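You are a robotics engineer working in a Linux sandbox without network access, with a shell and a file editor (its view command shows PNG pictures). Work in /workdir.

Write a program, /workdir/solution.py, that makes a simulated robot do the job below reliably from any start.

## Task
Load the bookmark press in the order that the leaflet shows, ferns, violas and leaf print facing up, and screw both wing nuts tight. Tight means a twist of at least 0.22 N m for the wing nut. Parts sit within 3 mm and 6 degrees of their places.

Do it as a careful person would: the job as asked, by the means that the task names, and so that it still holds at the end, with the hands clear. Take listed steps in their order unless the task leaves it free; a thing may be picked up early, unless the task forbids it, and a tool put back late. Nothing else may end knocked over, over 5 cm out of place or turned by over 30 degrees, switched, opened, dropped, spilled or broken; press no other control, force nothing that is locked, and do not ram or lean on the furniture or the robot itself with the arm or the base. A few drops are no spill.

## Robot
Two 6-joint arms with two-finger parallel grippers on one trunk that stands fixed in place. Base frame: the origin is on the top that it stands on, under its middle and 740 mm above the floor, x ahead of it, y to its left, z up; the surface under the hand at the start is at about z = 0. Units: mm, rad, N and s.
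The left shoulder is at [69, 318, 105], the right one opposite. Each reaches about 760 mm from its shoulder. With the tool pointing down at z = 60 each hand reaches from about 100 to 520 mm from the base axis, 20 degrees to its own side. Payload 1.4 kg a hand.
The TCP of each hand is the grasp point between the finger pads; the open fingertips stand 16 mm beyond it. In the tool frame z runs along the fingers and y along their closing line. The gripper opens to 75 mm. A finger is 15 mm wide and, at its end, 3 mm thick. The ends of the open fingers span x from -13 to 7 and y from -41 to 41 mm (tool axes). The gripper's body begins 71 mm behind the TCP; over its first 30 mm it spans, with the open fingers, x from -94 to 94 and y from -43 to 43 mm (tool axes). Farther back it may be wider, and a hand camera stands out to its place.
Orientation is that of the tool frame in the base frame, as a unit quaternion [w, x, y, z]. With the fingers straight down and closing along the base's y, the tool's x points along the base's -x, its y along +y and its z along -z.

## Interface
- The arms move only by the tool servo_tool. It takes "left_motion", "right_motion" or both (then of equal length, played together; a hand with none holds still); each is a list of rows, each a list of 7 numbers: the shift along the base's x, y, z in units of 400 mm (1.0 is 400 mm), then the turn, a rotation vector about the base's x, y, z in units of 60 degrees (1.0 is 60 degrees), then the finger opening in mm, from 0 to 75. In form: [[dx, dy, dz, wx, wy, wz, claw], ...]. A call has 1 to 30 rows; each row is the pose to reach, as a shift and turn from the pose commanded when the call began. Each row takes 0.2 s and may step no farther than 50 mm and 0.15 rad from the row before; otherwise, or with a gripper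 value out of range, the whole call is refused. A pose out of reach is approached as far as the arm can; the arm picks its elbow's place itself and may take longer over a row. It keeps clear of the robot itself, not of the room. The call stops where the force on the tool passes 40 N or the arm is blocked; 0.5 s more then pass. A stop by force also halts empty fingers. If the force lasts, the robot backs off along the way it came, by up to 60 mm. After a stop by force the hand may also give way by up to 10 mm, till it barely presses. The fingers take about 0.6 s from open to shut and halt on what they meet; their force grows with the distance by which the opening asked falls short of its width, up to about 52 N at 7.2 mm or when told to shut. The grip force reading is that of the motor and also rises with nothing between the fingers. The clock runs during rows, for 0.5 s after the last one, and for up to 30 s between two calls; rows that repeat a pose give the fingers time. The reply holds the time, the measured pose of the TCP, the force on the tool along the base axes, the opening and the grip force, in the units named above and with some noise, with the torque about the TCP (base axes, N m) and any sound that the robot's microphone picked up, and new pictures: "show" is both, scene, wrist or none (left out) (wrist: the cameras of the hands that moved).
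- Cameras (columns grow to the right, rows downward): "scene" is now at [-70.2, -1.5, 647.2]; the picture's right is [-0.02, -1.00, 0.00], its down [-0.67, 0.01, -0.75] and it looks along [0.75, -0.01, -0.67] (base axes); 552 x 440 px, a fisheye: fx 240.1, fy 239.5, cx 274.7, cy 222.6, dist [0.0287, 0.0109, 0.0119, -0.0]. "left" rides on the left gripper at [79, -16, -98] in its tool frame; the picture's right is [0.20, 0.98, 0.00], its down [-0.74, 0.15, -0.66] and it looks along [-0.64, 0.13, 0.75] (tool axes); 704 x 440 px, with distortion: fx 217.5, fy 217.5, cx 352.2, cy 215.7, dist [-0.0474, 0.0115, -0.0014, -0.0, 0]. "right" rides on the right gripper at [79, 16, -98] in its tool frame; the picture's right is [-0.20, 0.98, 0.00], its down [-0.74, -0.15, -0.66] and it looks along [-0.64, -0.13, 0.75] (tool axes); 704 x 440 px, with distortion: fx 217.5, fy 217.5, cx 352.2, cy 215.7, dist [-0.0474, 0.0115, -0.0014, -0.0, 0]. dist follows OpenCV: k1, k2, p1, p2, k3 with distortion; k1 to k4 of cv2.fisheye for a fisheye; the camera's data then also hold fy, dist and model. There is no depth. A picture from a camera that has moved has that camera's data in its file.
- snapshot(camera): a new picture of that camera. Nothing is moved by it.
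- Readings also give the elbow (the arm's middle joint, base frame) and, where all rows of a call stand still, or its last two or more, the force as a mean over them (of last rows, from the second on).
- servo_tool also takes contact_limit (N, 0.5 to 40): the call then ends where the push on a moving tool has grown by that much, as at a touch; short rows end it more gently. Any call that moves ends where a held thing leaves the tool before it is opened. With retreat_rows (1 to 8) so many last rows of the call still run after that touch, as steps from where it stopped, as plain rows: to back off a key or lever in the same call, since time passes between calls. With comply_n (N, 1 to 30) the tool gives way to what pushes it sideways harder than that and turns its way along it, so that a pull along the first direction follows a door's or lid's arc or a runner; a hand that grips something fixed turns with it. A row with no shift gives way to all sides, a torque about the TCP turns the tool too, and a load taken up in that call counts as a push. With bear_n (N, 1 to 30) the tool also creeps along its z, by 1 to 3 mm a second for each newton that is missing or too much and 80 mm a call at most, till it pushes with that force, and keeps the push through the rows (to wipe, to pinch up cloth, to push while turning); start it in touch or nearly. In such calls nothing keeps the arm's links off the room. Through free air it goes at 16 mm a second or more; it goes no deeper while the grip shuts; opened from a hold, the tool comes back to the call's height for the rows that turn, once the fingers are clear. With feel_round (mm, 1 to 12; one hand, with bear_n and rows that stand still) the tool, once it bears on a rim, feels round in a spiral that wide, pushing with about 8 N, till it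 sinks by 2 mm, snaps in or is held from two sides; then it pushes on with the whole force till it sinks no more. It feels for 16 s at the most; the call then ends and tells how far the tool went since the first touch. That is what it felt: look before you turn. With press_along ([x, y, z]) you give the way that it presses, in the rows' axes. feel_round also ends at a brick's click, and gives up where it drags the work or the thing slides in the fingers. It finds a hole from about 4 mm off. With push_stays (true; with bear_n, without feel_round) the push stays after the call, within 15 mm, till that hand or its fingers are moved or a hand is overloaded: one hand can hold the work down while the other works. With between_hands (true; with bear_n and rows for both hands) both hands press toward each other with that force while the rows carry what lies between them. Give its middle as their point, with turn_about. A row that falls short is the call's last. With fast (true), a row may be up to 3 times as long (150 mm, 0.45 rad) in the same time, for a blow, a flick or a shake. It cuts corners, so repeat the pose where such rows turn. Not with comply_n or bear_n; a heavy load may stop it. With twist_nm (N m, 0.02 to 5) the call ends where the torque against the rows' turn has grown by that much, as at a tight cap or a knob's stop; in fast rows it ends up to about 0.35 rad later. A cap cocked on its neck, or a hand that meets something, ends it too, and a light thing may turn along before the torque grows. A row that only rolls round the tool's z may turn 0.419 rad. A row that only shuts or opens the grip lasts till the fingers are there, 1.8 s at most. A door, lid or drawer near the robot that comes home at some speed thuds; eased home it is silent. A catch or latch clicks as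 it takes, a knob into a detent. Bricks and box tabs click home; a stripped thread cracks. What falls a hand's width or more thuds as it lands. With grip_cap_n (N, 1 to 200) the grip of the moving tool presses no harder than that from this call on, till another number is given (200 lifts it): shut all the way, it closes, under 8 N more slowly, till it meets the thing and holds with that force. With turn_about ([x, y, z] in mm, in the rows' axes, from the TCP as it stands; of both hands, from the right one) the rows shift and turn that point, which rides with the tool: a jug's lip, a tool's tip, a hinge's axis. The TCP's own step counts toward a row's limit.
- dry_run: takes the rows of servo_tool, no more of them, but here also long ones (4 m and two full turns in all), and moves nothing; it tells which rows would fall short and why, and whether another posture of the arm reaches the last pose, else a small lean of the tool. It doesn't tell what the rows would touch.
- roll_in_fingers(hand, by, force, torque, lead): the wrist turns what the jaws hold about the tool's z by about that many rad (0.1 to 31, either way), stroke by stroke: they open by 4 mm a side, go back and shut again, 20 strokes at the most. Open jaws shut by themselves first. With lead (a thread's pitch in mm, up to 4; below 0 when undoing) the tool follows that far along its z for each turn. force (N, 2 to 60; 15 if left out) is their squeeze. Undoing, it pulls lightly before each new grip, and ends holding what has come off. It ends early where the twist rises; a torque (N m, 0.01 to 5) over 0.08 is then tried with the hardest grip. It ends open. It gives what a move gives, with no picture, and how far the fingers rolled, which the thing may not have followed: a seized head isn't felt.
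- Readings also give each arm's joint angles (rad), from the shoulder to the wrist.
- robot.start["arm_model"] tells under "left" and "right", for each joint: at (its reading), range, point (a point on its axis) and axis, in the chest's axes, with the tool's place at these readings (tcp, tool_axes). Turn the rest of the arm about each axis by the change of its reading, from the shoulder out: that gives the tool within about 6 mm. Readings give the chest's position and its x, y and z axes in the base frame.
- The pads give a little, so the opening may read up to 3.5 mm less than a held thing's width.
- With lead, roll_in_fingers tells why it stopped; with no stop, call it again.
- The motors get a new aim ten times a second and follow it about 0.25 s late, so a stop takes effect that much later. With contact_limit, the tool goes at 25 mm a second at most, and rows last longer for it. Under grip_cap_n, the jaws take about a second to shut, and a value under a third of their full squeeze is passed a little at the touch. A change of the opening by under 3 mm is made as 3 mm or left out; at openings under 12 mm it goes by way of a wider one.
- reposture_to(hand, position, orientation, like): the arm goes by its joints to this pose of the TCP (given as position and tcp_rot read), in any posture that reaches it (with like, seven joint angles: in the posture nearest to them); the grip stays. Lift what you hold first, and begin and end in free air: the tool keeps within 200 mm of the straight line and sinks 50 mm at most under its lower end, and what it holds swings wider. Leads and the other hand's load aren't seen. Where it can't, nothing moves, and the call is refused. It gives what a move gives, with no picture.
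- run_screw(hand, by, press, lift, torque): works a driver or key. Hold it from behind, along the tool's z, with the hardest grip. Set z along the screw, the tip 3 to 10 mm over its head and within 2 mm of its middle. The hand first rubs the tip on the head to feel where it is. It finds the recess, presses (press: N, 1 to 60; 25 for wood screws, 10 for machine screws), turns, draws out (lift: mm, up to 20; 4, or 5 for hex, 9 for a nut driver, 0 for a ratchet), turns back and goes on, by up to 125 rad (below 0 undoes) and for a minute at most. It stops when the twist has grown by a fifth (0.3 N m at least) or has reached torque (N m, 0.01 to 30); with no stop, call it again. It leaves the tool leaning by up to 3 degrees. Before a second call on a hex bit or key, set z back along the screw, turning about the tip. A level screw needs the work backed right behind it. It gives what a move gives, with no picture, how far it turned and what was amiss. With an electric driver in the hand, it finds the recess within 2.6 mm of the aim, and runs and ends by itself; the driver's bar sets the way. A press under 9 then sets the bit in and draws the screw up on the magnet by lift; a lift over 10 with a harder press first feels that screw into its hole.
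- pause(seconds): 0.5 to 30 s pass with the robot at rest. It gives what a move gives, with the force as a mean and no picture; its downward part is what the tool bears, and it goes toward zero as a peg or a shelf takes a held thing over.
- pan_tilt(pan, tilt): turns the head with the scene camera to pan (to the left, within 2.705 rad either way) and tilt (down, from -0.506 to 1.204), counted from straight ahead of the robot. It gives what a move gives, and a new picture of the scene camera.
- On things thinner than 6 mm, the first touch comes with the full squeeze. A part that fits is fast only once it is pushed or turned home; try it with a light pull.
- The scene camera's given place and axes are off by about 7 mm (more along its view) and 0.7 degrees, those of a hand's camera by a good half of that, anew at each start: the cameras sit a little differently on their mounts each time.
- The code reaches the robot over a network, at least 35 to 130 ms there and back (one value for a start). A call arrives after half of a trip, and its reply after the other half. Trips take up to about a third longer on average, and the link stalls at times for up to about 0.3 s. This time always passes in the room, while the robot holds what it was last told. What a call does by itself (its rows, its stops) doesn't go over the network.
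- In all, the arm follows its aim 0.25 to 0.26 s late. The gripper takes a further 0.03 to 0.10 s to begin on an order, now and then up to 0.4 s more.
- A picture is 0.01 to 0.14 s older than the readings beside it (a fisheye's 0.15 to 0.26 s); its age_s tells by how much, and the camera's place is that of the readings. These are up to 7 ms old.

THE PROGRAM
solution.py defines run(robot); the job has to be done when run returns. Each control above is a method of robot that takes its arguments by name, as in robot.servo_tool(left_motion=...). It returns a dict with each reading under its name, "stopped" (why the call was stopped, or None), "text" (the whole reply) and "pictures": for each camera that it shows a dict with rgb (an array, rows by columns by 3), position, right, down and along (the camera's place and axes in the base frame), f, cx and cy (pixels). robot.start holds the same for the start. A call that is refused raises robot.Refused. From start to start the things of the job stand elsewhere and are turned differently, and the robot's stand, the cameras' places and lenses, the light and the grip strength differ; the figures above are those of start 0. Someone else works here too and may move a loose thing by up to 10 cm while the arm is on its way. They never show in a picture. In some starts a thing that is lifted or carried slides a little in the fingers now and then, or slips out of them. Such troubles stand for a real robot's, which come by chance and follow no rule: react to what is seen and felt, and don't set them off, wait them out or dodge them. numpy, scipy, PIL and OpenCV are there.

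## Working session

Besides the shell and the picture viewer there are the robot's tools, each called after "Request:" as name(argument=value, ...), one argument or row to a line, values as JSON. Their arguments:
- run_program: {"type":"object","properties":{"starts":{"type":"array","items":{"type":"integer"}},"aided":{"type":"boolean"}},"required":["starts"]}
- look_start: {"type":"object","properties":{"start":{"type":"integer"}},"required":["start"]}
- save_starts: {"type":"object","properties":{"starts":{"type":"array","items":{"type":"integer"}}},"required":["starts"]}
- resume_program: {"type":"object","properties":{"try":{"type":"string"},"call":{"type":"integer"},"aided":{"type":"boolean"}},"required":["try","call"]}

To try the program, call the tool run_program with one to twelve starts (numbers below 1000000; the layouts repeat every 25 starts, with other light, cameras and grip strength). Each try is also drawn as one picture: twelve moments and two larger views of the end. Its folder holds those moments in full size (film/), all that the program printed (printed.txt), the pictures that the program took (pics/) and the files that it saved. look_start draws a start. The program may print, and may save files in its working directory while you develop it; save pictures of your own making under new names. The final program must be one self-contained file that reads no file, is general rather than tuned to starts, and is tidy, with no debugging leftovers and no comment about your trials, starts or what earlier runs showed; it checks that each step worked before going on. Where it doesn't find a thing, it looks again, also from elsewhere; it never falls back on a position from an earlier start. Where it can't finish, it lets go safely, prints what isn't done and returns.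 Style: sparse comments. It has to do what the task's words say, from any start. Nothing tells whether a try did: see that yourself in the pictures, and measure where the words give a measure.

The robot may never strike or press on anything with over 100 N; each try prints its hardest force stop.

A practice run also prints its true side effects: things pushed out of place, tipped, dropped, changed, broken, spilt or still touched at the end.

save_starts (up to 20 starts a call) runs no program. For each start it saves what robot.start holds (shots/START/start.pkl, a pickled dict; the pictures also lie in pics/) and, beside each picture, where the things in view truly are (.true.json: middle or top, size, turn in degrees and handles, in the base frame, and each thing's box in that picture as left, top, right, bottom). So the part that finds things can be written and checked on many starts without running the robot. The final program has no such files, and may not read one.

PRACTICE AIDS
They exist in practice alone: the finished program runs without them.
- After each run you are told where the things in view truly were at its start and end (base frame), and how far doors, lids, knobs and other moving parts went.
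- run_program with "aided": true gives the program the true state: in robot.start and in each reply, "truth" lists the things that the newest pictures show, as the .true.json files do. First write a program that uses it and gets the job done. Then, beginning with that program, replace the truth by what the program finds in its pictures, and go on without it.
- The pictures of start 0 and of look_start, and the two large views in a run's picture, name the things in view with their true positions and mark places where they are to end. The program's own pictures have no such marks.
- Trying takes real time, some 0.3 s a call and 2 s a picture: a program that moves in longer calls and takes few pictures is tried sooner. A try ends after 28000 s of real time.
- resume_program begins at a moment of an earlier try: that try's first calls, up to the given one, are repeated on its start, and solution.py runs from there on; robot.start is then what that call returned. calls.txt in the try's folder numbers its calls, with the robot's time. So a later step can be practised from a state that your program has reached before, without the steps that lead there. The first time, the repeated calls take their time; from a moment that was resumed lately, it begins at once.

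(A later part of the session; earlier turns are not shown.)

```bash
cd /workdir && ls && ls src dev && wc -l src/*.py && cat src/a_geometry.py src/b_models.py
```

```text
a.png
b.png
dev
maps.png
maps.py
pics
runs
shots
solution.py
src
start0
survey.py
dev:
_sol.py
all.py
b.sh
b.txt
build.py
cal0.pkl
cal2.pkl
cal4.pkl
cal5.pkl
cal8.pkl
cal9.pkl
e1.py
e10.py
e11.py
e2.py
e3.py
e4.py
e5.py
e6.py
e7.py
e8.py
e9.py
ed.py
grid.py
kin0.py
leaf.py
lib.py
looks.pkl
mont.py
old_plates.py
p1.py
replay.py
store.pkl
t1.py
t10.py
t11.py
t12.py
t13.py
t14.py
t15.py
t16.py
t17.py
t2.py
t3.py
t4.py
t5.py
t6.py
t7.py
t8.py
t9.py
tail_log.py
v0.py
v1.py
v2.py
v3.py
v4.py
v5.py
v6.py
v7.py
v8.py
w1.py
w2.py
w3.py
x_exp.py
x_lib.py
x_say.py
x_score.py
x_trace.py
x_truth.py

src:
a_geometry.py
b_models.py
c_vision.py
d_search.py
e_hand.py
f_survey.py
g_room.py
h_watch.py
i_find.py
j_carry.py
k_press.py
   177 src/a_geometry.py
   163 src/b_models.py
   200 src/c_vision.py
   183 src/d_search.py
   183 src/e_hand.py
   138 src/f_survey.py
   138 src/g_room.py
   112 src/h_watch.py
   259 src/i_find.py
   252 src/j_carry.py
   290 src/k_press.py
  2095 total
"""Loads the bookmark press and tightens its wing nuts. Units: mm, rad, N."""
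import copy
import itertools
from collections import namedtuple
from contextlib import suppress
from functools import lru_cache, partial

import cv2
import numpy as np
from scipy.linalg import block_diag
from scipy.sparse.csgraph import dijkstra
from scipy.spatial.distance import cdist
from scipy.spatial.transform import Rotation

DEG = np.pi / 180
X, Y, Z = np.eye(3)


class Trouble(Exception):
    """A step did not work; it may be tried again."""


# ---------------------------------------------------------------- geometry

def grid(*values):
    return np.array(list(itertools.product(*values)), float).T


def rot(vector):
    vector = np.asarray(vector, float)
    return Rotation.from_rotvec(vector.reshape(-1, 3)).as_matrix().reshape(vector.shape[:-1] + (3, 3))


def pose(position=(0, 0, 0), axes=np.eye(3)):
    position = np.asarray(position, float)
    T = np.zeros(np.broadcast_shapes(position.shape[:-1], axes.shape[:-2]) + (4, 4))
    T[..., :3, :3], T[..., :3, 3], T[..., 3, 3] = axes, position, 1
    return T


def shift(x=0., y=0., z=0.):
    return pose(np.stack(np.broadcast_arrays(x, y, z), -1))


def turn(axis, angle):
    return pose(axes=rot(np.multiply.outer(angle, axis)))


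def inv(T):
    back = np.swapaxes(T[..., :3, :3], -1, -2)
    return pose(-(back @ T[..., :3, 3:])[..., 0], back)


def exp6(step):
    step = np.asarray(step, float)
    return pose(step[..., :3], rot(step[..., 3:]))


def log6(T):
    turned = Rotation.from_matrix(T[..., :3, :3].reshape(-1, 3, 3)).as_rotvec()
    return np.concatenate([T[..., :3, 3], turned.reshape(T.shape[:-2] + (3,))], -1)


def adjoint(T):
    """Carries a small step from the frame T into the frame that T is given in."""
    axes = T[:3, :3]
    return np.block([[axes, np.cross(T[:3, 3], axes.T).T], [0 * axes, axes]])


def apply(T, points):
    return np.asarray(points, float) @ np.swapaxes(T[..., :3, :3], -1, -2) + (
        T[..., None, :3, 3] if T.ndim > 2 else T[:3, 3])


def norm(vectors):
    return np.linalg.norm(vectors, axis=-1)


def unit(vectors):
    return vectors / (norm(vectors)[..., None] + 1e-12)


def wrap(angle, period=2 * np.pi):
    return (angle + period / 2) % period - period / 2


def level(x, y, z, yaw):
    return shift(x, y, z) @ turn(Z, yaw)


def yaw_of(T):
    return np.arctan2(T[..., 1, 0], T[..., 0, 0])


def between(A, B, parts):
    turned = log6(pose(axes=B[:3, :3] @ A[:3, :3].T))[3:]
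    parts = np.asarray(parts, float)[:, None]
    return pose(A[:3, 3] + parts * (B[:3, 3] - A[:3, 3]), rot(parts * turned) @ A[:3, :3])


DOWN = turn(Y, np.pi)


def downward(yaw=0., pitch=0., lean=0.):
    """Tool axes with the fingers down and the camera looking toward yaw; pitch raises the camera's side."""
    return turn(Z, yaw) @ turn(X, lean) @ turn(Y, pitch) @ DOWN


# ---------------------------------------------------------------- kinematics

SHOULDER_OUT, UPPER_ARM, FOREARM, FOREARM_BEND, WRIST_LINK = 20., 264., 252.25, .24, 74.
WRIST_TO_TCP = np.array([44., 0., 166.3])
LOWEST = np.array([-2.5, -1.536, .45, -1.536, .3, -2.059])
HIGHEST = np.array([2.5, 2.059, 3.054, 1.536, 2.84, 2.059])
STIFFNESS = np.array([80, 80, 80, 10, 10, 10]) * 1000.


def forward(q, foot):
    """Tool poses and the points shoulder, elbow, forearm's end and wrist for joint angles q."""
    out = np.stack([np.cos(q[..., 0]), np.sin(q[..., 0]), 0 * q[..., 0]], -1)
    pitches = np.cumsum(q[..., 1:4], -1)
    points = [foot + SHOULDER_OUT * out]
    for length, pitch in zip((UPPER_ARM, FOREARM, WRIST_LINK), np.moveaxis(pitches - [0, FOREARM_BEND, 0], -1, 0)):
        points.append(points[-1] + length * (np.sin(pitch)[..., None] * out + np.cos(pitch)[..., None] * Z))
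    axes = (rot(q[..., :1] * Z) @ rot(pitches[..., 2:] * Y) @ rot((q[..., 4:5] - np.pi / 2) * X)
            @ rot(q[..., 5:] * Z))
    return pose(points[-1] + axes @ WRIST_TO_TCP, axes), np.stack(points, -2)


def inverse(T, foot):
    axes = T[..., :3, :3]
    wrist = T[..., :3, 3] - axes @ WRIST_TO_TCP - foot
    heading = np.arctan2(wrist[..., 1], wrist[..., 0])
    local = rot(-heading[..., None] * Z) @ axes
    pitch = np.arctan2(local[..., 0, 2], local[..., 2, 2]) % (2 * np.pi)
    swing = np.arccos(np.clip(local[..., 1, 2], -1, 1))
    roll = np.arctan2(local[..., 1, 0], local[..., 1, 1])
    out = norm(wrist[..., :2]) - SHOULDER_OUT - WRIST_LINK * np.sin(pitch)
    up = wrist[..., 2] - WRIST_LINK * np.cos(pitch)
    bend = np.arccos(np.clip((out ** 2 + up ** 2 - UPPER_ARM ** 2 - FOREARM ** 2) / (2 * UPPER_ARM * FOREARM), -1, 1))
    lift = np.arctan2(out, up) - np.arctan2(FOREARM * np.sin(bend), UPPER_ARM + FOREARM * np.cos(bend))
    elbow = bend + FOREARM_BEND
    return np.stack([heading, lift, elbow, pitch - lift - elbow, swing, roll], -1)


def joint_room(q):
    return np.minimum(q - LOWEST, HIGHEST - q).min(-1)


# Errors of an arm: joint zeros, place and tilt of its foot, seat of the gripper, sag at three joints, camera seat.
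ERROR_SPREAD = np.r_[np.array([1, .7, .7, 2.5, 2, 3]) * DEG, 9, 4, 2.5, .5 * DEG, .7 * DEG, .7, .7, 1, [.25 * DEG] * 3,
                     [.25 * DEG] * 3, .2, .2, .2, [.25 * DEG] * 3]
SAG, PLAY = np.array([.3, .75, .55]) * DEG, .1 * DEG


def joint_errors(q, slack, errors):
    extra, sag = np.zeros(q.shape) + errors[:6], SAG + errors[17:20]
    extra[..., 0] += slack * PLAY
    extra[..., 1] += sag[0] * np.sin(q[..., 1])
    extra[..., 3] += sag[1] * np.sin(q[..., 1:4].sum(-1))
    extra[..., 4] += sag[2] * np.cos(q[..., 4])
    return extra


def foot_error(foot, errors):
    return pose(foot + errors[6:9], rot(np.r_[errors[9:11], 0])) @ pose(-foot)


def true_tool(q, slack, foot, errors):
    return foot_error(foot, errors) @ forward(q + joint_errors(q, slack, errors), foot)[0] @ exp6(errors[11:17])


def joints_for(T, foot, errors):
    q = inverse(inv(foot_error(foot, errors)) @ T @ inv(exp6(errors[11:17])), foot)
    return q - joint_errors(q - joint_errors(q, 0, errors), 0, errors)


# ---------------------------------------------------------------- shapes of the things

PLATE = np.array([100., 25.])
STUD_X, STUD_RADIUS, STUD_TOP, HOLE_RADIUS, BASE_TOP, REST_TOP = 82., 4., 58., 4.7, 18., 16.
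WASHER_RADIUS, WASHER_HOLE, WASHER_THICK, WASHER_X, WASHER_TOP, BOARD_TOP = 12., 4.5, 2., 22., 20., 8.
HUB_RADIUS, BORE_RADIUS, HUB_HEIGHT, WING_THICK, WING_WIDEST, NUT_HEIGHT = 8.3, 4.2, 10., 3., 13.5, 21.
PITCH = 1.25
WING = np.array([(8.3, 2.7), (12.3, 3.5), (18.8, 9.8), (19.9, 13.5), (18.7, 19), (16.8, 20.8), (11.6, 20.3),
                 (7.4, 10.3)])
THICKNESS = {'fern': 4., 'viola': 4., 'spacer': 4., 'top': 12.}
WASHER_SEATS = shift((-WASHER_X, WASHER_X), 0, WASHER_TOP)
LEAFLET = np.array([210., 148.5])
LEAFLET_LEAN = turn(X, 63 * DEG) @ shift(y=LEAFLET[1])
TIP = 15.7
FINGER_OUTLINE = np.array([(-35.8, 0, -25), (-6.4, 0, 14.5), (4.7, 0, 15), (6.7, 2.1, TIP), (6.75, 7.3, -12.8),
                           (6.6, 23, -50)])


def edge_rows(points, along, outward, darker=0., weight=1.):
    """Edge samples: point, direction, the way out of the face, whether the face is the darker side, weight."""
    rows = np.zeros((len(points), 11))
    rows[:, :3], rows[:, 3:6], rows[:, 6:9], rows[:, 9], rows[:, 10] = points, along, outward, darker, weight
    return rows


def segment(a, b, outward, count, **kind):
    a, b = np.asarray(a, float), np.asarray(b, float)
    return edge_rows(a + np.outer((np.arange(count) + .5) / count, b - a), unit(b - a), outward, **kind)


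def ring(centre, radius, count, **kind):
    angles = np.arange(count) * 2 * np.pi / count
    out = np.c_[np.cos(angles), np.sin(angles), 0 * angles]
    return edge_rows(centre + radius * out, np.cross(Z, out), out, **kind)


def slab_edges(half, top, bottom, eye, step=5., **kind):
    rows = []
    for (normal, along, reach, length), side in itertools.product(((X, Y, *half), (Y, X, *half[::-1])), (1, -1)):
        middle, count = side * reach * normal, max(12, int(2 * length / step))
        facing = side * eye @ normal > reach + 5
        for z in (top, bottom) if facing and top - bottom > 5 else (top,):
            rows.append(segment(middle - length * along + z * Z, middle + length * along + z * Z, side * normal,
                                count, **(dict(weight=.6) if facing else kind)))
    return rows


def cylinder_sides(centre, radius, low, high, eye, count, **kind):
    toward = (eye - centre) * [1, 1, 0]
    if norm(toward) < radius + 6:
        return []
    back = radius / norm(toward)
    normals = [back * unit(toward) + side * np.sqrt(1 - back ** 2) * np.cross(Z, unit(toward)) for side in (1, -1)]
    return [segment(centre + radius * n + low * Z, centre + radius * n + high * Z, n, count, **kind) for n in normals]


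def far_half(rows, eye, share=0.):
    return rows[(rows[:, 6:9] * unit(eye - rows[:, :3])).sum(1) < share]


def plate_edges(thickness):
    def edges(eye):
        holes = [ring(side * STUD_X * X, HOLE_RADIUS, 16, darker=.6, weight=1.3) for side in (1, -1)]
        return np.vstack(slab_edges(PLATE, 0, -thickness, eye) + holes)
    return edges


def stud_edges(side, low, eye):
    centre = side * STUD_X * X
    count = int(np.clip((STUD_TOP - low) / 3, 6, 12))
    return cylinder_sides(centre, STUD_RADIUS - .2, low + 1, STUD_TOP - 1, eye, count, weight=1.3) + [
        far_half(ring(centre + (STUD_TOP - .3) * Z, STUD_RADIUS - .3, 16, weight=1.3), eye, .1)]


def press_edges(height, nuts=()):
    def edges(eye):
        studs = [rows for side in (1, -1) if side not in nuts for rows in stud_edges(side, height, eye)]
        return np.vstack(slab_edges(PLATE, height - .3, 0, eye, darker=.6 * (height == BASE_TOP)) + studs)
    return edges


def washer_edges(eye):
    return np.vstack([ring(0 * Z, WASHER_RADIUS, 32), ring(0 * Z, WASHER_HOLE, 12, weight=.7)])


def board_edges(eye):
    return np.vstack(slab_edges((95., 25.), BOARD_TOP, 0, eye, darker=.4))


def nut_edges(eye):
    rows = cylinder_sides(0 * Z, HUB_RADIUS, 0, HUB_HEIGHT, eye, 6)
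    for z, seen in ((0, eye[2] < 0), (HUB_HEIGHT, eye[2] > HUB_HEIGHT)):
        rim = ring(z * Z, HUB_RADIUS, 24)
        if not seen:
            rim = rim[(rim[:, 6:9] * (eye - rim[:, :3])).sum(1) > 0]
        rows += [rim, ring(z * Z, BORE_RADIUS, 14)] if seen else [rim]
    for side, (a, b) in itertools.product((1, -1), zip(WING[:-1], WING[1:])):
        a, b = np.array([side * a[0], 0, a[1]]), np.array([side * b[0], 0, b[1]])
        outward = side * np.cross(Y, unit(b - a))
        face = np.sign(eye[1]) * (-1 if outward @ (eye - a) > 0 else 1) * WING_THICK / 2 * Y
        rows.append(segment(a + face, b + face, outward, max(2, int(norm(b - a) / 1.6))))
    rows = np.vstack(rows)
    sight = rows[:, None, :3] + np.arange(1.5, 36, 1.5)[:, None] * unit(eye - rows[:, :3])[:, None]
    return rows[~in_nut(sight, -.4).any(1)]


def in_nut(points, margin=0.):
    x, y, z = np.moveaxis(points, -1, 0)
    hub = (np.hypot(x, y) < HUB_RADIUS + margin) & (abs(z - HUB_HEIGHT / 2) < HUB_HEIGHT / 2 + margin)
    wing = abs(y) < WING_THICK / 2 + margin
    for a, b in zip(WING, np.roll(WING, -1, 0)):
        along = unit(b - a)
        wing &= (abs(x) - a[0]) * along[1] - (z - a[1]) * along[0] < margin
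    return hub | wing


NUT_BODY = np.vstack([ring(z * Z, HUB_RADIUS - 1, 8)[:, :3] for z in (1, 5, 9)] + [
    np.insert(WING + inward * (WING.mean(0) - WING), 1, 0, 1) * [side, 1, 1] for side in (1, -1) for inward in (.12, .5)])


def leaflet_edges(eye):
    return np.vstack(slab_edges(LEAFLET, 0, 0, eye, step=10.))


def finger_edges(gap):
    rows = []
    for side in (1, -1):
        corners = FINGER_OUTLINE * [1, side, 1] + side * gap / 2 * Y
        for i, (count, outward) in enumerate(((12, -X), (5, Z), (2, Z), (9, side * Y), (7, side * Y))):
            rows.append(segment(corners[i], corners[i + 1], outward, count, darker=1.))
    return lambda eye: np.vstack(rows)


def box_corners(low, high):
    return np.array(list(itertools.product(*zip(low, high))), float)


def gripper_hulls(gap):
    hulls = [box_corners((-60, -50, -105), (8, 50, -77))]
    for side in (1, -1):
        tip = np.vstack([FINGER_OUTLINE[1:5], (-27, 0, -13), (-27, 7, -13)])
        root = np.vstack([tip[3:], (7, 0, -13), (7, 24, -52), (7, 0, -70), (7, 24, -76), (-70, 0, -70), (-70, 24, -70)])
        hulls += [part * [1, side, 1] + side * gap / 2 * Y for part in (tip, root)]
    return hulls + [box_corners((-20, gap / 2 - 40, -80), (7, gap / 2 + 24, -68))]


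def press_boxes(height, nuts=()):
    studs = [((x - 4, -4, 0), (x + 4, 4, STUD_TOP)) for x in (-STUD_X, STUD_X)]
    return [((-100, -25, 0), (100, 25, height))] + studs + [
        ((side * STUD_X - 20, -20, height), (side * STUD_X + 20, 20, STUD_TOP + NUT_HEIGHT)) for side in nuts]


SHAPES = {kind: (plate_edges(thick), [((-100, -25, -thick), (100, 25, 0))]) for kind, thick in THICKNESS.items()}
SHAPES.update(
    base=(press_edges(BASE_TOP), press_boxes(BASE_TOP)),
    board=(board_edges, [((-95, -25, 0), (95, 25, BOARD_TOP))] + [
        ((x - 4, -4, 0), (x + 4, 4, 22)) for x in (-75, -WASHER_X, WASHER_X, 75)]),
    washer=(washer_edges, [((-12, -12, -WASHER_THICK), (12, 12, 0))]),
    nut=(nut_edges, [((-8, -8, 0), (8, 8, HUB_HEIGHT)), ((-20, -1.5, 4), (20, 1.5, NUT_HEIGHT))]),
    leaflet=(leaflet_edges, [((-218, -155, -150), (218, 156, 8))]),
    rest=(None, [((-70, -38, 0), (70, 38, 3.5))] + [((x - 4, -38, 0), (x + 4, 38, REST_TOP)) for x in (-50, 50)]))
```

```bash
cd /workdir && cat src/c_vision.py
```

```text
# ---------------------------------------------------------------- pictures

def sample(image, where):
    flat = where.reshape(-1, 2).astype(np.float32)
    padded = np.pad(flat, ((0, -len(flat) % 512), (0, 0))).reshape(-1, 512, 2)
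    if not len(flat):
        return np.zeros(where.shape[:-1] + image.shape[2:], image.dtype)
    values = cv2.remap(image, padded, None, cv2.INTER_LINEAR, borderMode=cv2.BORDER_REPLICATE)
    return values.reshape((-1,) + image.shape[2:])[:len(flat)].reshape(where.shape[:-1] + image.shape[2:])


def blur(image, sigma):
    return cv2.GaussianBlur(image, (0, 0), sigma)


def edge_field(rgb, sigma=1., floor=.03):
    """Per pixel: the doubled-angle direction of the colour edge and the brightness gradient, both saturating."""
    logs = blur(np.log(rgb + 25), sigma)
    grey = logs.mean(2, keepdims=True)
    mixed = grey + 2 * (logs - grey)
    gx, gy = (cv2.Sobel(mixed, cv2.CV_32F, *d) / 8 for d in ((1, 0), (0, 1)))
    power = (gx * gx + gy * gy).sum(2)
    scale = 1 / (power + max(floor ** 2, 6 * np.median(power)))
    return np.dstack([(gx * gx - gy * gy).sum(2) * scale, 2 * (gx * gy).sum(2) * scale,
                      gx.mean(2) * np.sqrt(3 * scale), gy.mean(2) * np.sqrt(3 * scale)]).astype(np.float32)


def agreement(field, normals, darker):
    nx, ny = normals[..., 0], normals[..., 1]
    along = field[..., 0] * (nx * nx - ny * ny) + field[..., 1] * 2 * nx * ny
    return along + darker * np.minimum(field[..., 2] * nx + field[..., 3] * ny, 0) * 1.5


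class View:
    """One picture, the pose of its camera and the part of it that is not hidden."""

    def __init__(self, picture, camera=None):
        self.lens = picture
        u, _, v = np.linalg.svd(np.c_[picture['right'], picture['down'], picture['along']])
        self.camera = pose(picture['position'], u @ v) if camera is None else camera
        self.open = np.pad(np.ones(np.subtract(picture['rgb'].shape[:2], 6), np.uint8), 3)
        self.reach = 1150 if picture['model'] == 'fisheye' else 560

    @lru_cache(12)
    def rgb(self, sigma=.6):
        rgb = self.lens['rgb'].astype(np.float32)
        return blur(rgb, sigma) if sigma else rgb

    @lru_cache(20)
    def field(self, sigma):
        return blur(self.field(0), sigma) if sigma else edge_field(self.rgb(0))

    def shows(self, where):
        return sample(self.open, where) > 0

    def pixels(self, local):
        lens, k = self.lens, self.lens['dist']
        if lens['model'] == 'fisheye':
            across = norm(local[..., :2]) + 1e-9
            a = np.minimum(np.arctan2(across, local[..., 2]), 1.6)
            scale = a * (1 + k[0] * a ** 2 + k[1] * a ** 4 + k[2] * a ** 6 + k[3] * a ** 8) / across
            x, y = local[..., 0] * scale, local[..., 1] * scale
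        else:
            u, v = (local[..., i] / np.maximum(local[..., 2], 1) for i in (0, 1))
            r2 = np.minimum(u * u + v * v, 6)
            scale = 1 + k[0] * r2 + k[1] * r2 ** 2 + k[4] * r2 ** 3
            x = u * scale + 2 * k[2] * u * v + k[3] * (r2 + 2 * u * u)
            y = v * scale + k[2] * (r2 + 2 * v * v) + 2 * k[3] * u * v
        return np.clip(np.stack([lens['cx'] + lens['f'] * x, lens['cy'] + lens['fy'] * y], -1), -5000, 5000)

    def project(self, T, points):
        return self.pixels(apply(inv(self.camera) @ T, points))

    def covers(self, points, share=1., hidden=False):
        """Which points are near enough to be made out and, unless hidden ones count, in plain sight."""
        local = apply(inv(self.camera), points)
        near = (local[..., 2] > 20) & (norm(local) < share * self.reach)
        return near if hidden else near & self.shows(self.pixels(local))

    def hide(self, T, corners, margin=3):
        local = apply(inv(self.camera) @ T, corners)
        local = (local[:, None] + np.linspace(0, 1, 7)[:, None, None, None] * (local - local[:, None])).reshape(-1, 3)
        local = local[local[:, 2] > 5]
        if len(local) > 2:
            hull = cv2.convexHull(self.pixels(local).round().astype(np.int32))
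            cv2.fillConvexPoly(self.open, hull, 0)
            cv2.polylines(self.open, [hull], True, 0, 2 * margin + 1)

    def hide_balls(self, centres, radii):
        local = apply(inv(self.camera), centres)
        ways = unit(box_corners((-1, -1, -1), (1, 1, 1)))
        ways = np.vstack([ways, np.eye(3), -np.eye(3)])
        for centre, radius in zip(local, radii):
            if centre[2] > radius:
                cv2.fillConvexPoly(self.open, cv2.convexHull(self.pixels(centre + radius * ways).astype(np.int32)), 0)

    def eye(self, T):
        return apply(inv(T), self.camera[:3, 3])

    def outline(self, model, T):
        """The model's visible edge samples, with pixels, outward normals and their motion with the pose."""
        rows = model(self.eye(T))
        where = self.project(T, rows[:, :3])
        shown = self.shows(where)
        share = rows[shown, 10].sum() / rows[:, 10].sum()
        rows, where = rows[shown], where[shown]
        slope = np.stack([self.project(T, rows[:, :3] + .01 * axis) - where for axis in (X, Y, Z)], -1) / .01
        along = unit((slope @ rows[:, 3:6, None])[..., 0])
        normals = along[:, ::-1] * [1, -1]
        normals *= np.where((normals * (slope @ rows[:, 6:9, None])[..., 0]).sum(1) < 0, -1, 1)[:, None]
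        motion = np.concatenate([slope, np.cross(rows[:, None, :3], slope)], -1)
        return rows, where, normals, motion, share

    def nearest_edges(self, where, normals, darker, reach):
        steps = np.arange(-reach - 1, reach + 1.01, .5)
        line = where[:, None] + steps[:, None] * normals[:, None]
        aside = (normals[:, ::-1] * [1, -1])[:, None]
        profile = sum(sample(self.rgb(), line + k * aside) for k in (-.8, 0, .8)) / 3
        change = profile[:, 2:] - profile[:, :-2]
        grey = change.mean(2, keepdims=True)
        size = norm(grey + 1.5 * (change - grey))
        size *= np.where(grey[..., 0] < 0, 1 - darker[:, None], 1)
        contrast = (size / (profile[:, 1:-1].mean(2) + 30))[:, 1:-1]
        peak = (size[:, 1:-1] >= size[:, 2:]) & (size[:, 1:-1] > size[:, :-2])
        merit = peak * contrast / (contrast + .12) * np.exp(-.5 * (steps[2:-2] / (.6 * reach)) ** 2)
        i, k = np.arange(len(where)), merit.argmax(1)
        a, b, c = size[i, k], size[i, k + 1], size[i, k + 2]
        offsets = steps[k + 2] + np.clip(.25 * (a - c) / np.minimum(a - 2 * b + c, -1e-6), -.25, .25)
        return offsets, peak[i, k] * contrast[i, k] ** 2 / (contrast[i, k] ** 2 + .05 ** 2)


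class Fit:
    def __init__(self, pose, information, score, share):
        self.pose, self.information, self.score, self.share = pose, information, score, share


def covariance(spread):
    spread = np.asarray(spread, float)
    return np.diag(spread ** 2) if spread.ndim == 1 else spread


def refine(view, model, T, expected, spread, reaches=(3, 2, 2, 1.5, 1.5)):
    stiffness = np.linalg.inv(covariance(spread))
    for reach in reaches:
        rows, where, normals, motion, share = view.outline(model, T)
        if len(rows) < 8:
            return Fit(T, np.zeros((6, 6)), 0., 0.)
        offsets, strength = view.nearest_edges(where, normals, rows[:, 9], reach)
        slope = (normals[:, None] @ motion)[:, 0]
        astray, step = log6(inv(expected) @ T), np.zeros(6)
        for _ in range(4):
            weights = rows[:, 10] * strength / (1 + ((offsets - slope @ step) / (reach / 3)) ** 2) / .8 ** 2
            information = slope.T @ (weights[:, None] * slope)
            step = np.linalg.solve(information + stiffness, slope.T @ (weights * offsets) - stiffness @ astray)
        T = T @ exp6(step)
    hits = np.clip(agreement(sample(view.field(0), where), normals, rows[:, 9]), 0, 1) ** .5
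    hits *= strength * np.exp(-.5 * ((offsets - slope @ step) / .8) ** 2)
    return Fit(T, information, np.average(hits, weights=rows[:, 10]), share)


def rough_poses(view, model, T, spread, count=1500, modes=5):
    """Poses within the spread whose outlines lie best on the picture's edges."""
    rows, where, normals, motion, _ = view.outline(model, T)
    if len(rows) < 8:
        return [T]
    random = np.random.default_rng(0)
    root = np.linalg.cholesky(covariance(spread))
    keep = slice(None, None, max(1, len(rows) // 70))
    rows, where, normals, motion = rows[keep], where[keep], normals[keep], motion[keep] @ root
    across = (normals[:, None] @ motion)[:, 0]
    metric = across.T @ across / len(across)
    sizes, ways = np.linalg.eigh(metric)
    tries = np.r_[np.zeros((1, 6)), 1.2 * random.normal(size=(count, 6))]
    for sigma in (3, 2, 1.3, .8):
        if sigma > .8 and sizes.sum() < (sigma / 2) ** 2:
            continue
        moved = where + np.einsum('nij,kj->kni', motion, tries)
        merit = agreement(sample(view.field(sigma), moved), normals, rows[:, 9]) * view.shows(moved)
        merit = np.average(merit, 1, rows[:, 10]) - .004 * (tries ** 2).sum(1)
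        best, order = [], tries[np.argsort(-merit)[:300]]
        while len(order) and len(best) < 2 * modes:
            best.append(order[0])
            order = order[(((order - order[0]) @ metric) * (order - order[0])).sum(1) > (.8 * sigma) ** 2]
        jitter = random.normal(size=(count // 2, 6)) * np.minimum(.4 * sigma / np.sqrt(abs(sizes) + 1e-9), .5)
        tries = np.r_[best, np.resize(best, jitter.shape) + jitter @ ways.T]
    return [T @ exp6(root @ step) for step in best[:modes]]


def locate(view, model, expected, spread):
    """The pose near the expected one at which the model's edges best meet those in the picture."""
    stiffness = np.linalg.inv(covariance(spread))

    def merit(fit):
        astray = log6(inv(expected) @ fit.pose)
        return fit.score * min(1., fit.share / .3) - .003 * astray @ stiffness @ astray

    fits = [refine(view, model, T, expected, spread, (4, 3, 2)) for T in rough_poses(view, model, expected, spread)]
    return refine(view, model, max(fits, key=merit).pose, expected, spread, (2, 1.5, 1.5))
```

```bash
cd /workdir && cat src/d_search.py src/e_hand.py
```

```text
# ---------------------------------------------------------------- finding things anywhere in a picture

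CELL = 3.
TABLE = np.stack(np.meshgrid(np.arange(-60, 790, CELL), np.arange(-840, 840, CELL), indexing='ij'), -1)

# Mean and spread of what looks() measures on each kind of face.
LOOKS = {
    'fern': ((.4, -.22, .05, -.5, -.2, -.33, -1.7, -.8), (.35, .05, .1, .13, .05, .09, .5, .6)),
    'viola': ((.5, -.08, .36, -.28, .13, .2, -1., -.8), (.35, .06, .09, .1, .04, .06, .55, .6)),
    'spacer': ((0, .1, -.1, 0, 0, -.01, -2.9, -.8), (.35, .05, .06, .08, .02, .03, .5, .5)),
    'top': ((.17, .04, -.08, -.3, .05, -.05, -.3, -.9), (.35, .05, .06, .09, .03, .03, .35, .55)),
    'base': ((-.5, .16, -.03, .13, .02, -.03, -2.7, .4), (.35, .05, .07, .1, .03, .03, .45, .35)),
    'board': ((-.4, .03, -.01, -.03, -.01, .02, -1.1, 0), (.35, .04, .06, .12, .03, .04, .6, .12))}


def on_plane(places, z):
    return np.concatenate([places, np.full(places.shape[:-1] + (1,), z)], -1)


def tones(rgb):
    """Brightness, redness and blueness on a log scale."""
    red, green, blue = np.moveaxis(np.log(rgb + 4), -1, 0)
    return np.stack([(red + green + blue) / 3, red - green, blue - green], -1)


def patch(view, T, points):
    """The tones at these points of the frame T, NaN where they are hidden."""
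    where = view.project(T, points)
    return np.where(view.shows(where)[..., None], tones(sample(view.rgb(), where)), np.nan)


def shown_mean(values):
    values = values.reshape(-1, 3)
    shown = values[np.isfinite(values[:, 0])]
    return shown.mean(0) if len(shown) > .3 * len(values) else np.full(3, np.nan)


@lru_cache(None)
def table_tone(view):
    places = on_plane(TABLE[25:220:4, ::4].reshape(-1, 2), 0)
    values = patch(view, np.eye(4), places[view.covers(places, .8)])
    return np.median(values, 0) if len(values) else np.zeros(3)


def looks(view, face):
    """Colour of a long face, and how its print, its spots and its holes stand out."""
    def tone(xs, ys):
        return patch(view, face, on_plane(grid(xs, ys).T, 0)).reshape(len(xs), len(ys), 3)

    along = np.arange(-56, 57, 4)
    margin, middle = shown_mean(tone(along, (-20, -18.5, 18.5, 20))), tone(along, (-8, -4, 0, 4, 8))
    holes = shown_mean(tone((-83.5, -80.5, 80.5, 83.5), (-1.5, 1.5))) - shown_mean(tone((-82, 82), (-14, -11, 11, 14)))
    spots = shown_mean(abs(middle[4:] - 2 * middle[2:-2] + middle[:-4]))
    return np.r_[margin - table_tone(view), shown_mean(middle) - margin, np.log(spots[0] + .03), holes[0]]


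def oddness(view, face):
    """For each kind, how unlike it the face looks; None where too little of it shows."""
    values = looks(view, face)
    if np.isfinite(values[:6]).all():
        return {kind: np.nanmean(np.log1p(((values - mean) / spread) ** 2)) for kind, (mean, spread) in LOOKS.items()}


def resembles(view, face, kind):
    odd = oddness(view, face)
    return odd is None or odd[kind] < min(odd.values()) + .3


def moved(image, offset):
    return np.roll(image, tuple(-np.round(offset / CELL).astype(int)), (0, 1))


def smear(image, way, reach):
    steps = np.linspace(-reach, reach, int(reach / 4) + 1)
    return sum(moved(image, way * step) for step in steps) / len(steps)


def rectangles(view, z, count=30):
    """Level frames at this height where edges form a plate's outline, the clearest first."""
    where = view.project(np.eye(4), on_plane(TABLE, z))
    fine = norm(np.gradient(where, axis=0))[..., None] > 2.2
    field = edge_field(np.where(fine, sample(view.rgb(1.3), where), sample(view.rgb(0), where)), .8, .02)
    shown = cv2.erode(view.covers(on_plane(TABLE, z)).astype(np.float32), np.ones((5, 5)))
    best, yaws = np.zeros(shown.shape), np.zeros(shown.shape)
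    for yaw in np.arange(0, 180, 3.6) * DEG:
        along, across = rot(yaw * Z)[:2, :2].T
        edge = blur(field[..., :2] @ np.float32([np.cos(2 * yaw), -np.sin(2 * yaw)]), .7)
        long = smear(.15 * (1 - shown) + edge * shown, along, 93).clip(0) ** .5
        short = smear(.15 * (1 - shown) - edge * shown, across, 18).clip(0) ** .5
        ends = sum(np.maximum(moved(short, along * side * 95), moved(short, along * side * 101)) for side in (1, -1))
        for half, weight in ((19, .85), (25, 1), (30, .85)):
            merit = moved(long, across * half) * moved(long, -across * half) * ends * weight
            yaws[merit > best], best = yaw, np.maximum(best, merit)
    best *= shown
    peaks = np.argwhere((best >= cv2.dilate(best, np.ones((7, 7)))) & (best > .1))
    return [level(*TABLE[i, j], z, yaws[i, j]) for i, j in peaks[np.argsort(-best[tuple(peaks.T)])[:count]]]


def long_things(view, sought):
    """Merit, sought thing and pose for everything in the view that looks like one of these long things."""
    found, eye = [], view.camera[:3, 3]
    for frame in rectangles(view, np.mean([thing.face()[2, 3] for thing in sought])):
        rough = oddness(view, frame)
        for thing in sought:
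            if rough is None or rough[thing.print] > min(rough.values()) + .6:
                continue
            place = eye + (frame[:3, 3] - eye) * (thing.face()[2, 3] - eye[2]) / (frame[2, 3] - eye[2])
            fit = locate(view, thing.model, level(*place[:2], thing.pose[2, 3], yaw_of(frame)), thing.spread)
            odd = oddness(view, fit.pose @ shift(z=thing.top))
            if odd and odd[thing.print] < min(odd.values()) + .05:
                merit = fit.score * min(1, fit.share + .15) - .25 * odd[thing.print]
                if thing.kind == 'board':
                    merit += np.clip(washer_merit([view], fit.pose @ WASHER_SEATS).mean() - .08, -.15, .15)
                found.append((merit, thing, fit.pose))
    return found


def find_leaflet(view):
    """The fit of the bright leaning sheet, which faces the robot's side of the table."""
    rows = leaflet_edges(0 * Z)[1::3]
    places = on_plane(grid(np.arange(300, 720, 10.), np.arange(-560, 561, 10.)).T, 0)
    light, found = tones(view.rgb()) @ np.float32([1, 0, 1]), []
    for yaw in np.arange(-165, -14, 3.) * DEG:
        poses = pose(places) @ turn(Z, yaw) @ LEAFLET_LEAN
        inner, outer = (view.project(poses, rows[:, :3] + side * 9 * rows[:, 6:9]) for side in (-1, 1))
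        middle = (inner + outer) / 2
        merit = agreement(sample(view.field(1.3), middle), unit(outer - inner), 0)
        merit += .4 * np.tanh(4 * (sample(light, inner) - sample(light, outer)))
        merit = np.where(view.shows(middle), merit, .15).mean(1)
        found.append((merit.max(), poses[merit.argmax()]))
    fits = [locate(view, leaflet_edges, T, [12, 5, 8, .7 * DEG, 2 * DEG, DEG])
            for _, T in sorted(found, key=lambda item: -item[0])[:4]]
    return max(fits, key=lambda fit: fit.score * min(fit.share, .6))


@lru_cache(24)
def metal(view, kind):
    """Per pixel, how much the colour is that of brass (nuts) or steel (washers) rather than of wood."""
    tone = tones(view.rgb()) - table_tone(view).astype(np.float32)
    if kind == 'nut':
        return np.clip((-tone[..., 2] - .2) / .3, 0, 1) * (tone[..., 1] > -.12)
    return (tone[..., 2] - tone[..., 1]) / .4


def evidence(views, kind, poses, points):
    """The metal's colour at these points of each pose, averaged over the views that show them."""
    total, count = 0, .3
    for view in views:
        where = view.project(poses, points)
        weight = view.shows(where) * view.covers(poses[:, :3, 3], hidden=True)[:, None]
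        total, count = total + weight * sample(metal(view, kind), where), count + weight
    return total / count


def brass_spots(views, places):
    """How much each place looks like a blob of brass of a nut's size."""
    core = np.vstack([ring(0 * Z, 5, 4), ring(0 * Z, 10, 8)])[:, :3]
    values = evidence(views, 'nut', pose(places), np.vstack([core, ring(0 * Z, 30, 10)[:, :3]]))
    return values[:, :len(core)].mean(1) - values[:, len(core):].mean(1)


def nut_pose(views, place, random):
    """Merit and pose of the nut near this place whose body is covered best by brass in all views."""
    count = 3000
    lying = random.random(count) < .75
    poses = (pose(place + random.normal(size=(count, 3)) * [4, 4, 2]) @ turn(Z, random.uniform(0, 2 * np.pi, count))
             @ turn(X, lying * np.pi / 2) @ shift(z=-9))
    for scale in (1, .7, .5, .35, .25, .15, 0):
        sunk = np.maximum(-apply(poses, NUT_BODY)[..., 2].min(1), 0)
        merit = evidence(views, 'nut', poses, NUT_BODY).mean(1) - .02 * sunk
        best = poses[np.argsort(-merit)[:int(8 + 60 * scale)]]
        steps = random.normal(size=(700, 6)) * scale * np.r_[[2.] * 3, [.2] * 3]
        poses = np.concatenate([best, np.resize(best, (700, 4, 4)) @ shift(z=9) @ exp6(steps) @ shift(z=-9)])
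    return merit.max(), best[0]


def washer_merit(views, poses):
    """How much greyer than its surroundings a washer's face is at each pose, on its worse half."""
    points = np.vstack([ring(0 * Z, radius, 10)[:, :3] for radius in (8.5, 16)])
    values = evidence(views, 'washer', poses, points)
    return np.sort(values[:, :10] - values[:, 10:], 1)[:, :6].mean(1)


# ---------------------------------------------------------------- hands

def gripper_balls(gap):
    """Balls (x, y, z, radius) that cover the gripper and its camera."""
    balls = [(x, y, z, 16) for x in (-78, -44, -8) for y in (-34, 0, 34) for z in (-87,)]
    balls += [(-44, 0, z, 38) for z in (-115, -150)] + [(86, y, -106, 22) for y in (-18, 18)] + [(40, 0, -118, 18)]
    for z, back, thick in ((TIP - 1, -6, 2), (10, -9, 3), (4, -14, 4), (-4, -20, 5.5), (-13, -27, 7.3),
                           (-25, -36, 12), (-40, -48, 19), (-60, -66, 24)):
        r = thick / 2
        for x, side in itertools.product(np.linspace(6.7 - r, back + r, 3), (1, -1)):
            balls.append((x, side * (gap / 2 + r), z, r))
    return np.array(balls, float)


class Hand:
    def __init__(self, robot, name):
        start, model = robot.start, robot.start['arm_model'][name]
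        self.robot, self.name = robot, name
        self.foot = np.r_[model['point'][0][:2], 0] + start['chest position']
        self.mirrored = model['axis'][0][2] < 0
        self.errors = np.zeros(len(ERROR_SPREAD))
        self.q, self.slack, self.held, self.grasp, self.calibrated = None, 0., None, None, False
        self.read(start)
        self.aim, self.opening, self.home = self.q.copy(), 75., self.tool()[:3, 3]
        self.mount = inv(forward(self.q, self.foot)[0]) @ View(start['pictures'][name]).camera

    def read(self, reply):
        q = np.array(reply[self.name + '_joint angles'])[[0, 1, 3, 4, 5, 6]]
        if self.mirrored:
            q = q * [-1, 1, 1, 1, -1, -1] + [0, 0, 0, 0, np.pi, 0]
        q = inverse(pose(reply[self.name + '_position'], forward(q, self.foot)[0][:3, :3]), self.foot)
        if self.q is not None:
            self.slack = np.clip(self.slack - (q[0] - self.q[0]) / PLAY, -1, 1)
        self.q, self.reply = q, reply
        self.gap = reply[self.name + '_finger_gap']
        self.force = np.array(reply.get(self.name + '_mean force', reply[self.name + '_ft_force']))
        self.torque = np.array(reply[self.name + '_wrist_torque'])

    def tool(self):
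        return true_tool(self.q, self.slack, self.foot, self.errors)

    def aimed(self):
        return true_tool(self.aim, 0, self.foot, self.errors)

    def joints(self, T):
        return joints_for(T, self.foot, self.errors)

    def reaches(self, T, room=.03):
        return joint_room(self.joints(T)) > room

    def balls(self, q, gap, loaded=False):
        """Centres and radii of balls that cover what the hand holds, the gripper and, last, the arm's links."""
        local = gripper_balls(gap)
        if loaded and self.held:
            load = self.held.balls()
            local = np.vstack([np.c_[apply(self.grasp, load[:, :3]), load[:, 3]], local])
        links = forward(q, self.foot)[1]
        limbs = [links[..., i, :] + t * (links[..., i + 1, :] - links[..., i, :])
                 for i in (0, 1) for t in (.25, .5, .75, 1)] + [links[..., 3, :]]
        centres = apply(true_tool(q, 0, self.foot, self.errors), local[:, :3])
        return np.concatenate([centres, np.stack(limbs, -2)], -2), np.r_[local[:, 3], [42.] * 8, 55.]

    def run(self, path, opening=None, rest=1, may_stop=False, **options):
        """Plays joint targets as rows; returns whether they all ran."""
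        self.opening = self.opening if opening is None else float(np.clip(opening, 0, 75))
        path = list(path) + [path[-1]] * rest
        while path:
            begin, poses = forward(self.aim, self.foot)[0], forward(np.array(path[:30]), self.foot)[0]
            turns = log6(pose(axes=poses[:, :3, :3] @ begin[:3, :3].T))[:, 3:]
            count = max(1, int(np.argmax(np.r_[norm(turns) > 3, True])))
            rows = np.c_[(poses[:, :3, 3] - begin[:3, 3]) / 400, turns / (60 * DEG), [self.opening] * len(poses)]
            try:
                reply = self.robot.servo_tool(**{self.name + '_motion': rows[:count].tolist()}, **options)
            except self.robot.Refused as refusal:
                raise Trouble(f'a move was refused: {refusal}')
            self.read(reply)
            if reply['stopped'] or 'out of reach' in reply['text']:
                self.aim = self.q.copy()
                if may_stop:
                    return False
                raise Trouble(f"the {self.name} arm was stopped: {reply['stopped'] or 'out of reach'}")
            self.aim, path = path[count - 1], path[count:]
        return True

    def paced(self, path, step, swing=.13):
        """Resamples a dense joint path into rows that slow down toward the end."""
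        poses = forward(path, self.foot)[0]
        moves = log6(inv(poses[:-1]) @ poses[1:])
        done = np.r_[0, np.cumsum(np.maximum(norm(moves[:, :3]) / step, norm(moves[:, 3:]) / swing) + 1e-9)]
        count = int(done[-1] * 1.05) + 2
        shares = np.minimum(np.arange(count, 0, -1) / 2.5, 1)
        marks = np.cumsum(shares) / shares.sum() * done[-1]
        return np.stack([np.interp(marks, done, column) for column in path.T], 1)

    def straight(self, *targets):
        stops = [self.aimed(), *targets]
        lines = [between(a, b, np.linspace(0, 1, 12)) for a, b in zip(stops, stops[1:])]
        return self.joints(np.concatenate(lines))

    def glide(self, *targets, step=20., **options):
        path = self.straight(*targets)
        if joint_room(path).min() < min(-.005, joint_room(self.aim) - .005):
            raise Trouble('a pose is out of reach')
        return self.run(self.paced(path, step), **options)

    def creep(self, target, heights, points=((0, 25, TIP), (0, -25, TIP)), tolerance=.6, early=0):
        """Sinks through these heights over the target, steering these points of the tool onto it.

        The joints stick, and their error stays steady only while they keep moving one way.
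        """
        points, steer, wanted = np.array(points, float), np.zeros(4), apply(target, points)
        middle = wanted.mean(0)
        arms = np.cross(Z, wanted - middle)
        self.glide(shift(z=heights[0] + 5) @ target, shift(z=heights[0]) @ target, step=8., rest=0)
        for done, height in enumerate(heights):
            off = wanted + height * Z - apply(self.tool(), points)
            miss = norm(off[:, :2]).max()
            if done == len(heights) - 1 or (done >= early > 0 and miss < tolerance):
                return miss
            step = np.r_[off.mean(0), (arms * off).sum() / ((arms ** 2).sum() + 1)]
            step[[0, 1, 3]] *= miss > tolerance / 2
            steer = np.clip(steer + step * (.7 if done < 2 else .45), (-5, -5, -3.5, -.03), (5, 5, 6, .03))
            aim = pose(middle + steer[:3] + heights[done + 1] * Z) @ turn(Z, steer[3]) @ pose(-middle) @ target
            self.run([self.joints(aim)], rest=0)

    def nudge(self, move, step=4., **options):
        """A short straight move from the present aim, which keeps what steering has gained."""
        return self.glide(pose(move) @ self.aimed(), step=step, **options)

    def raised(self, T, height):
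        """The pose above T, leaning outward and drawn in as far as the arm needs."""
        out = unit((T[:3, 3] - self.foot) * [1, 1, 0])
        choices = np.array([pose(T[:3, 3] + height * Z - 1.2 * lean * out, rot(np.cross(out, Z) * lean * DEG) @ T[:3, :3])
                            for lean in (0, 2, 4, 7, 10, 14)])
        return choices[np.argmax(self.reaches(choices))]

    def pressing(self, T, force):
        """Joint targets at which the soft joints hold the tool at T while it pushes straight down with this force."""
        q = self.joints(T)
        heights = forward(q[..., None, :] + 1e-4 * np.vstack([np.zeros(6), np.eye(6)]), self.foot)[0][..., 2, 3]
        return q - force * (heights[..., 1:] - heights[..., :1]) / 1e-4 / STIFFNESS

    def grip(self, opening, **options):
        return self.run([self.aim], opening, **options)

    def look(self):
        view = View(self.robot.snapshot(camera=self.name)['pictures'][self.name], self.tool() @ self.mount)
        view.hand, view.q, view.slack, view.gap = self, self.q, self.slack, self.gap
        self.place_view(view)
        self.mask_view(view)
        self.last_view = view
        return view

    def place_view(self, view):
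        view.tool = true_tool(view.q, view.slack, self.foot, self.errors)
        view.camera = view.tool @ self.mount @ exp6(self.errors[20:])

    def mask_view(self, view):
        view.open[3:-3, 3:-3] = 1
        for hull in gripper_hulls(view.gap):
            view.hide(view.tool, hull)

    def camera_slopes(self, views):
        """How each view's camera moves with the arm's errors."""
        q, slack = np.array([view.q for view in views]), np.array([view.slack for view in views])
        cameras = [true_tool(q, slack, self.foot, errors) @ self.mount @ exp6(errors[20:])
                   for errors in self.errors + np.vstack([0 * ERROR_SPREAD, np.diag(ERROR_SPREAD) / 100])]
        return np.moveaxis(log6(inv(cameras[0]) @ np.array(cameras[1:])), 0, -1) / (ERROR_SPREAD / 100)

    def find_fingers(self, views):
        """Measures where the camera sits relative to the fingers."""
        spread, found = [4, 4, 4, .15 * DEG, .15 * DEG, .15 * DEG], []
        for view in views:
            view.open[3:-3, 3:-3] = 1
            fit = locate(view, finger_edges(view.gap), view.tool, spread)
            found.append((fit.score, inv(fit.pose) @ view.camera))
        good = [T[:3, 3] for score, T in found if score > .8 * max(f[0] for f in found)]
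        self.mount = pose(np.median(good, 0), self.mount[:3, :3])
        for view in views:
            self.place_view(view)
            self.mask_view(view)
```

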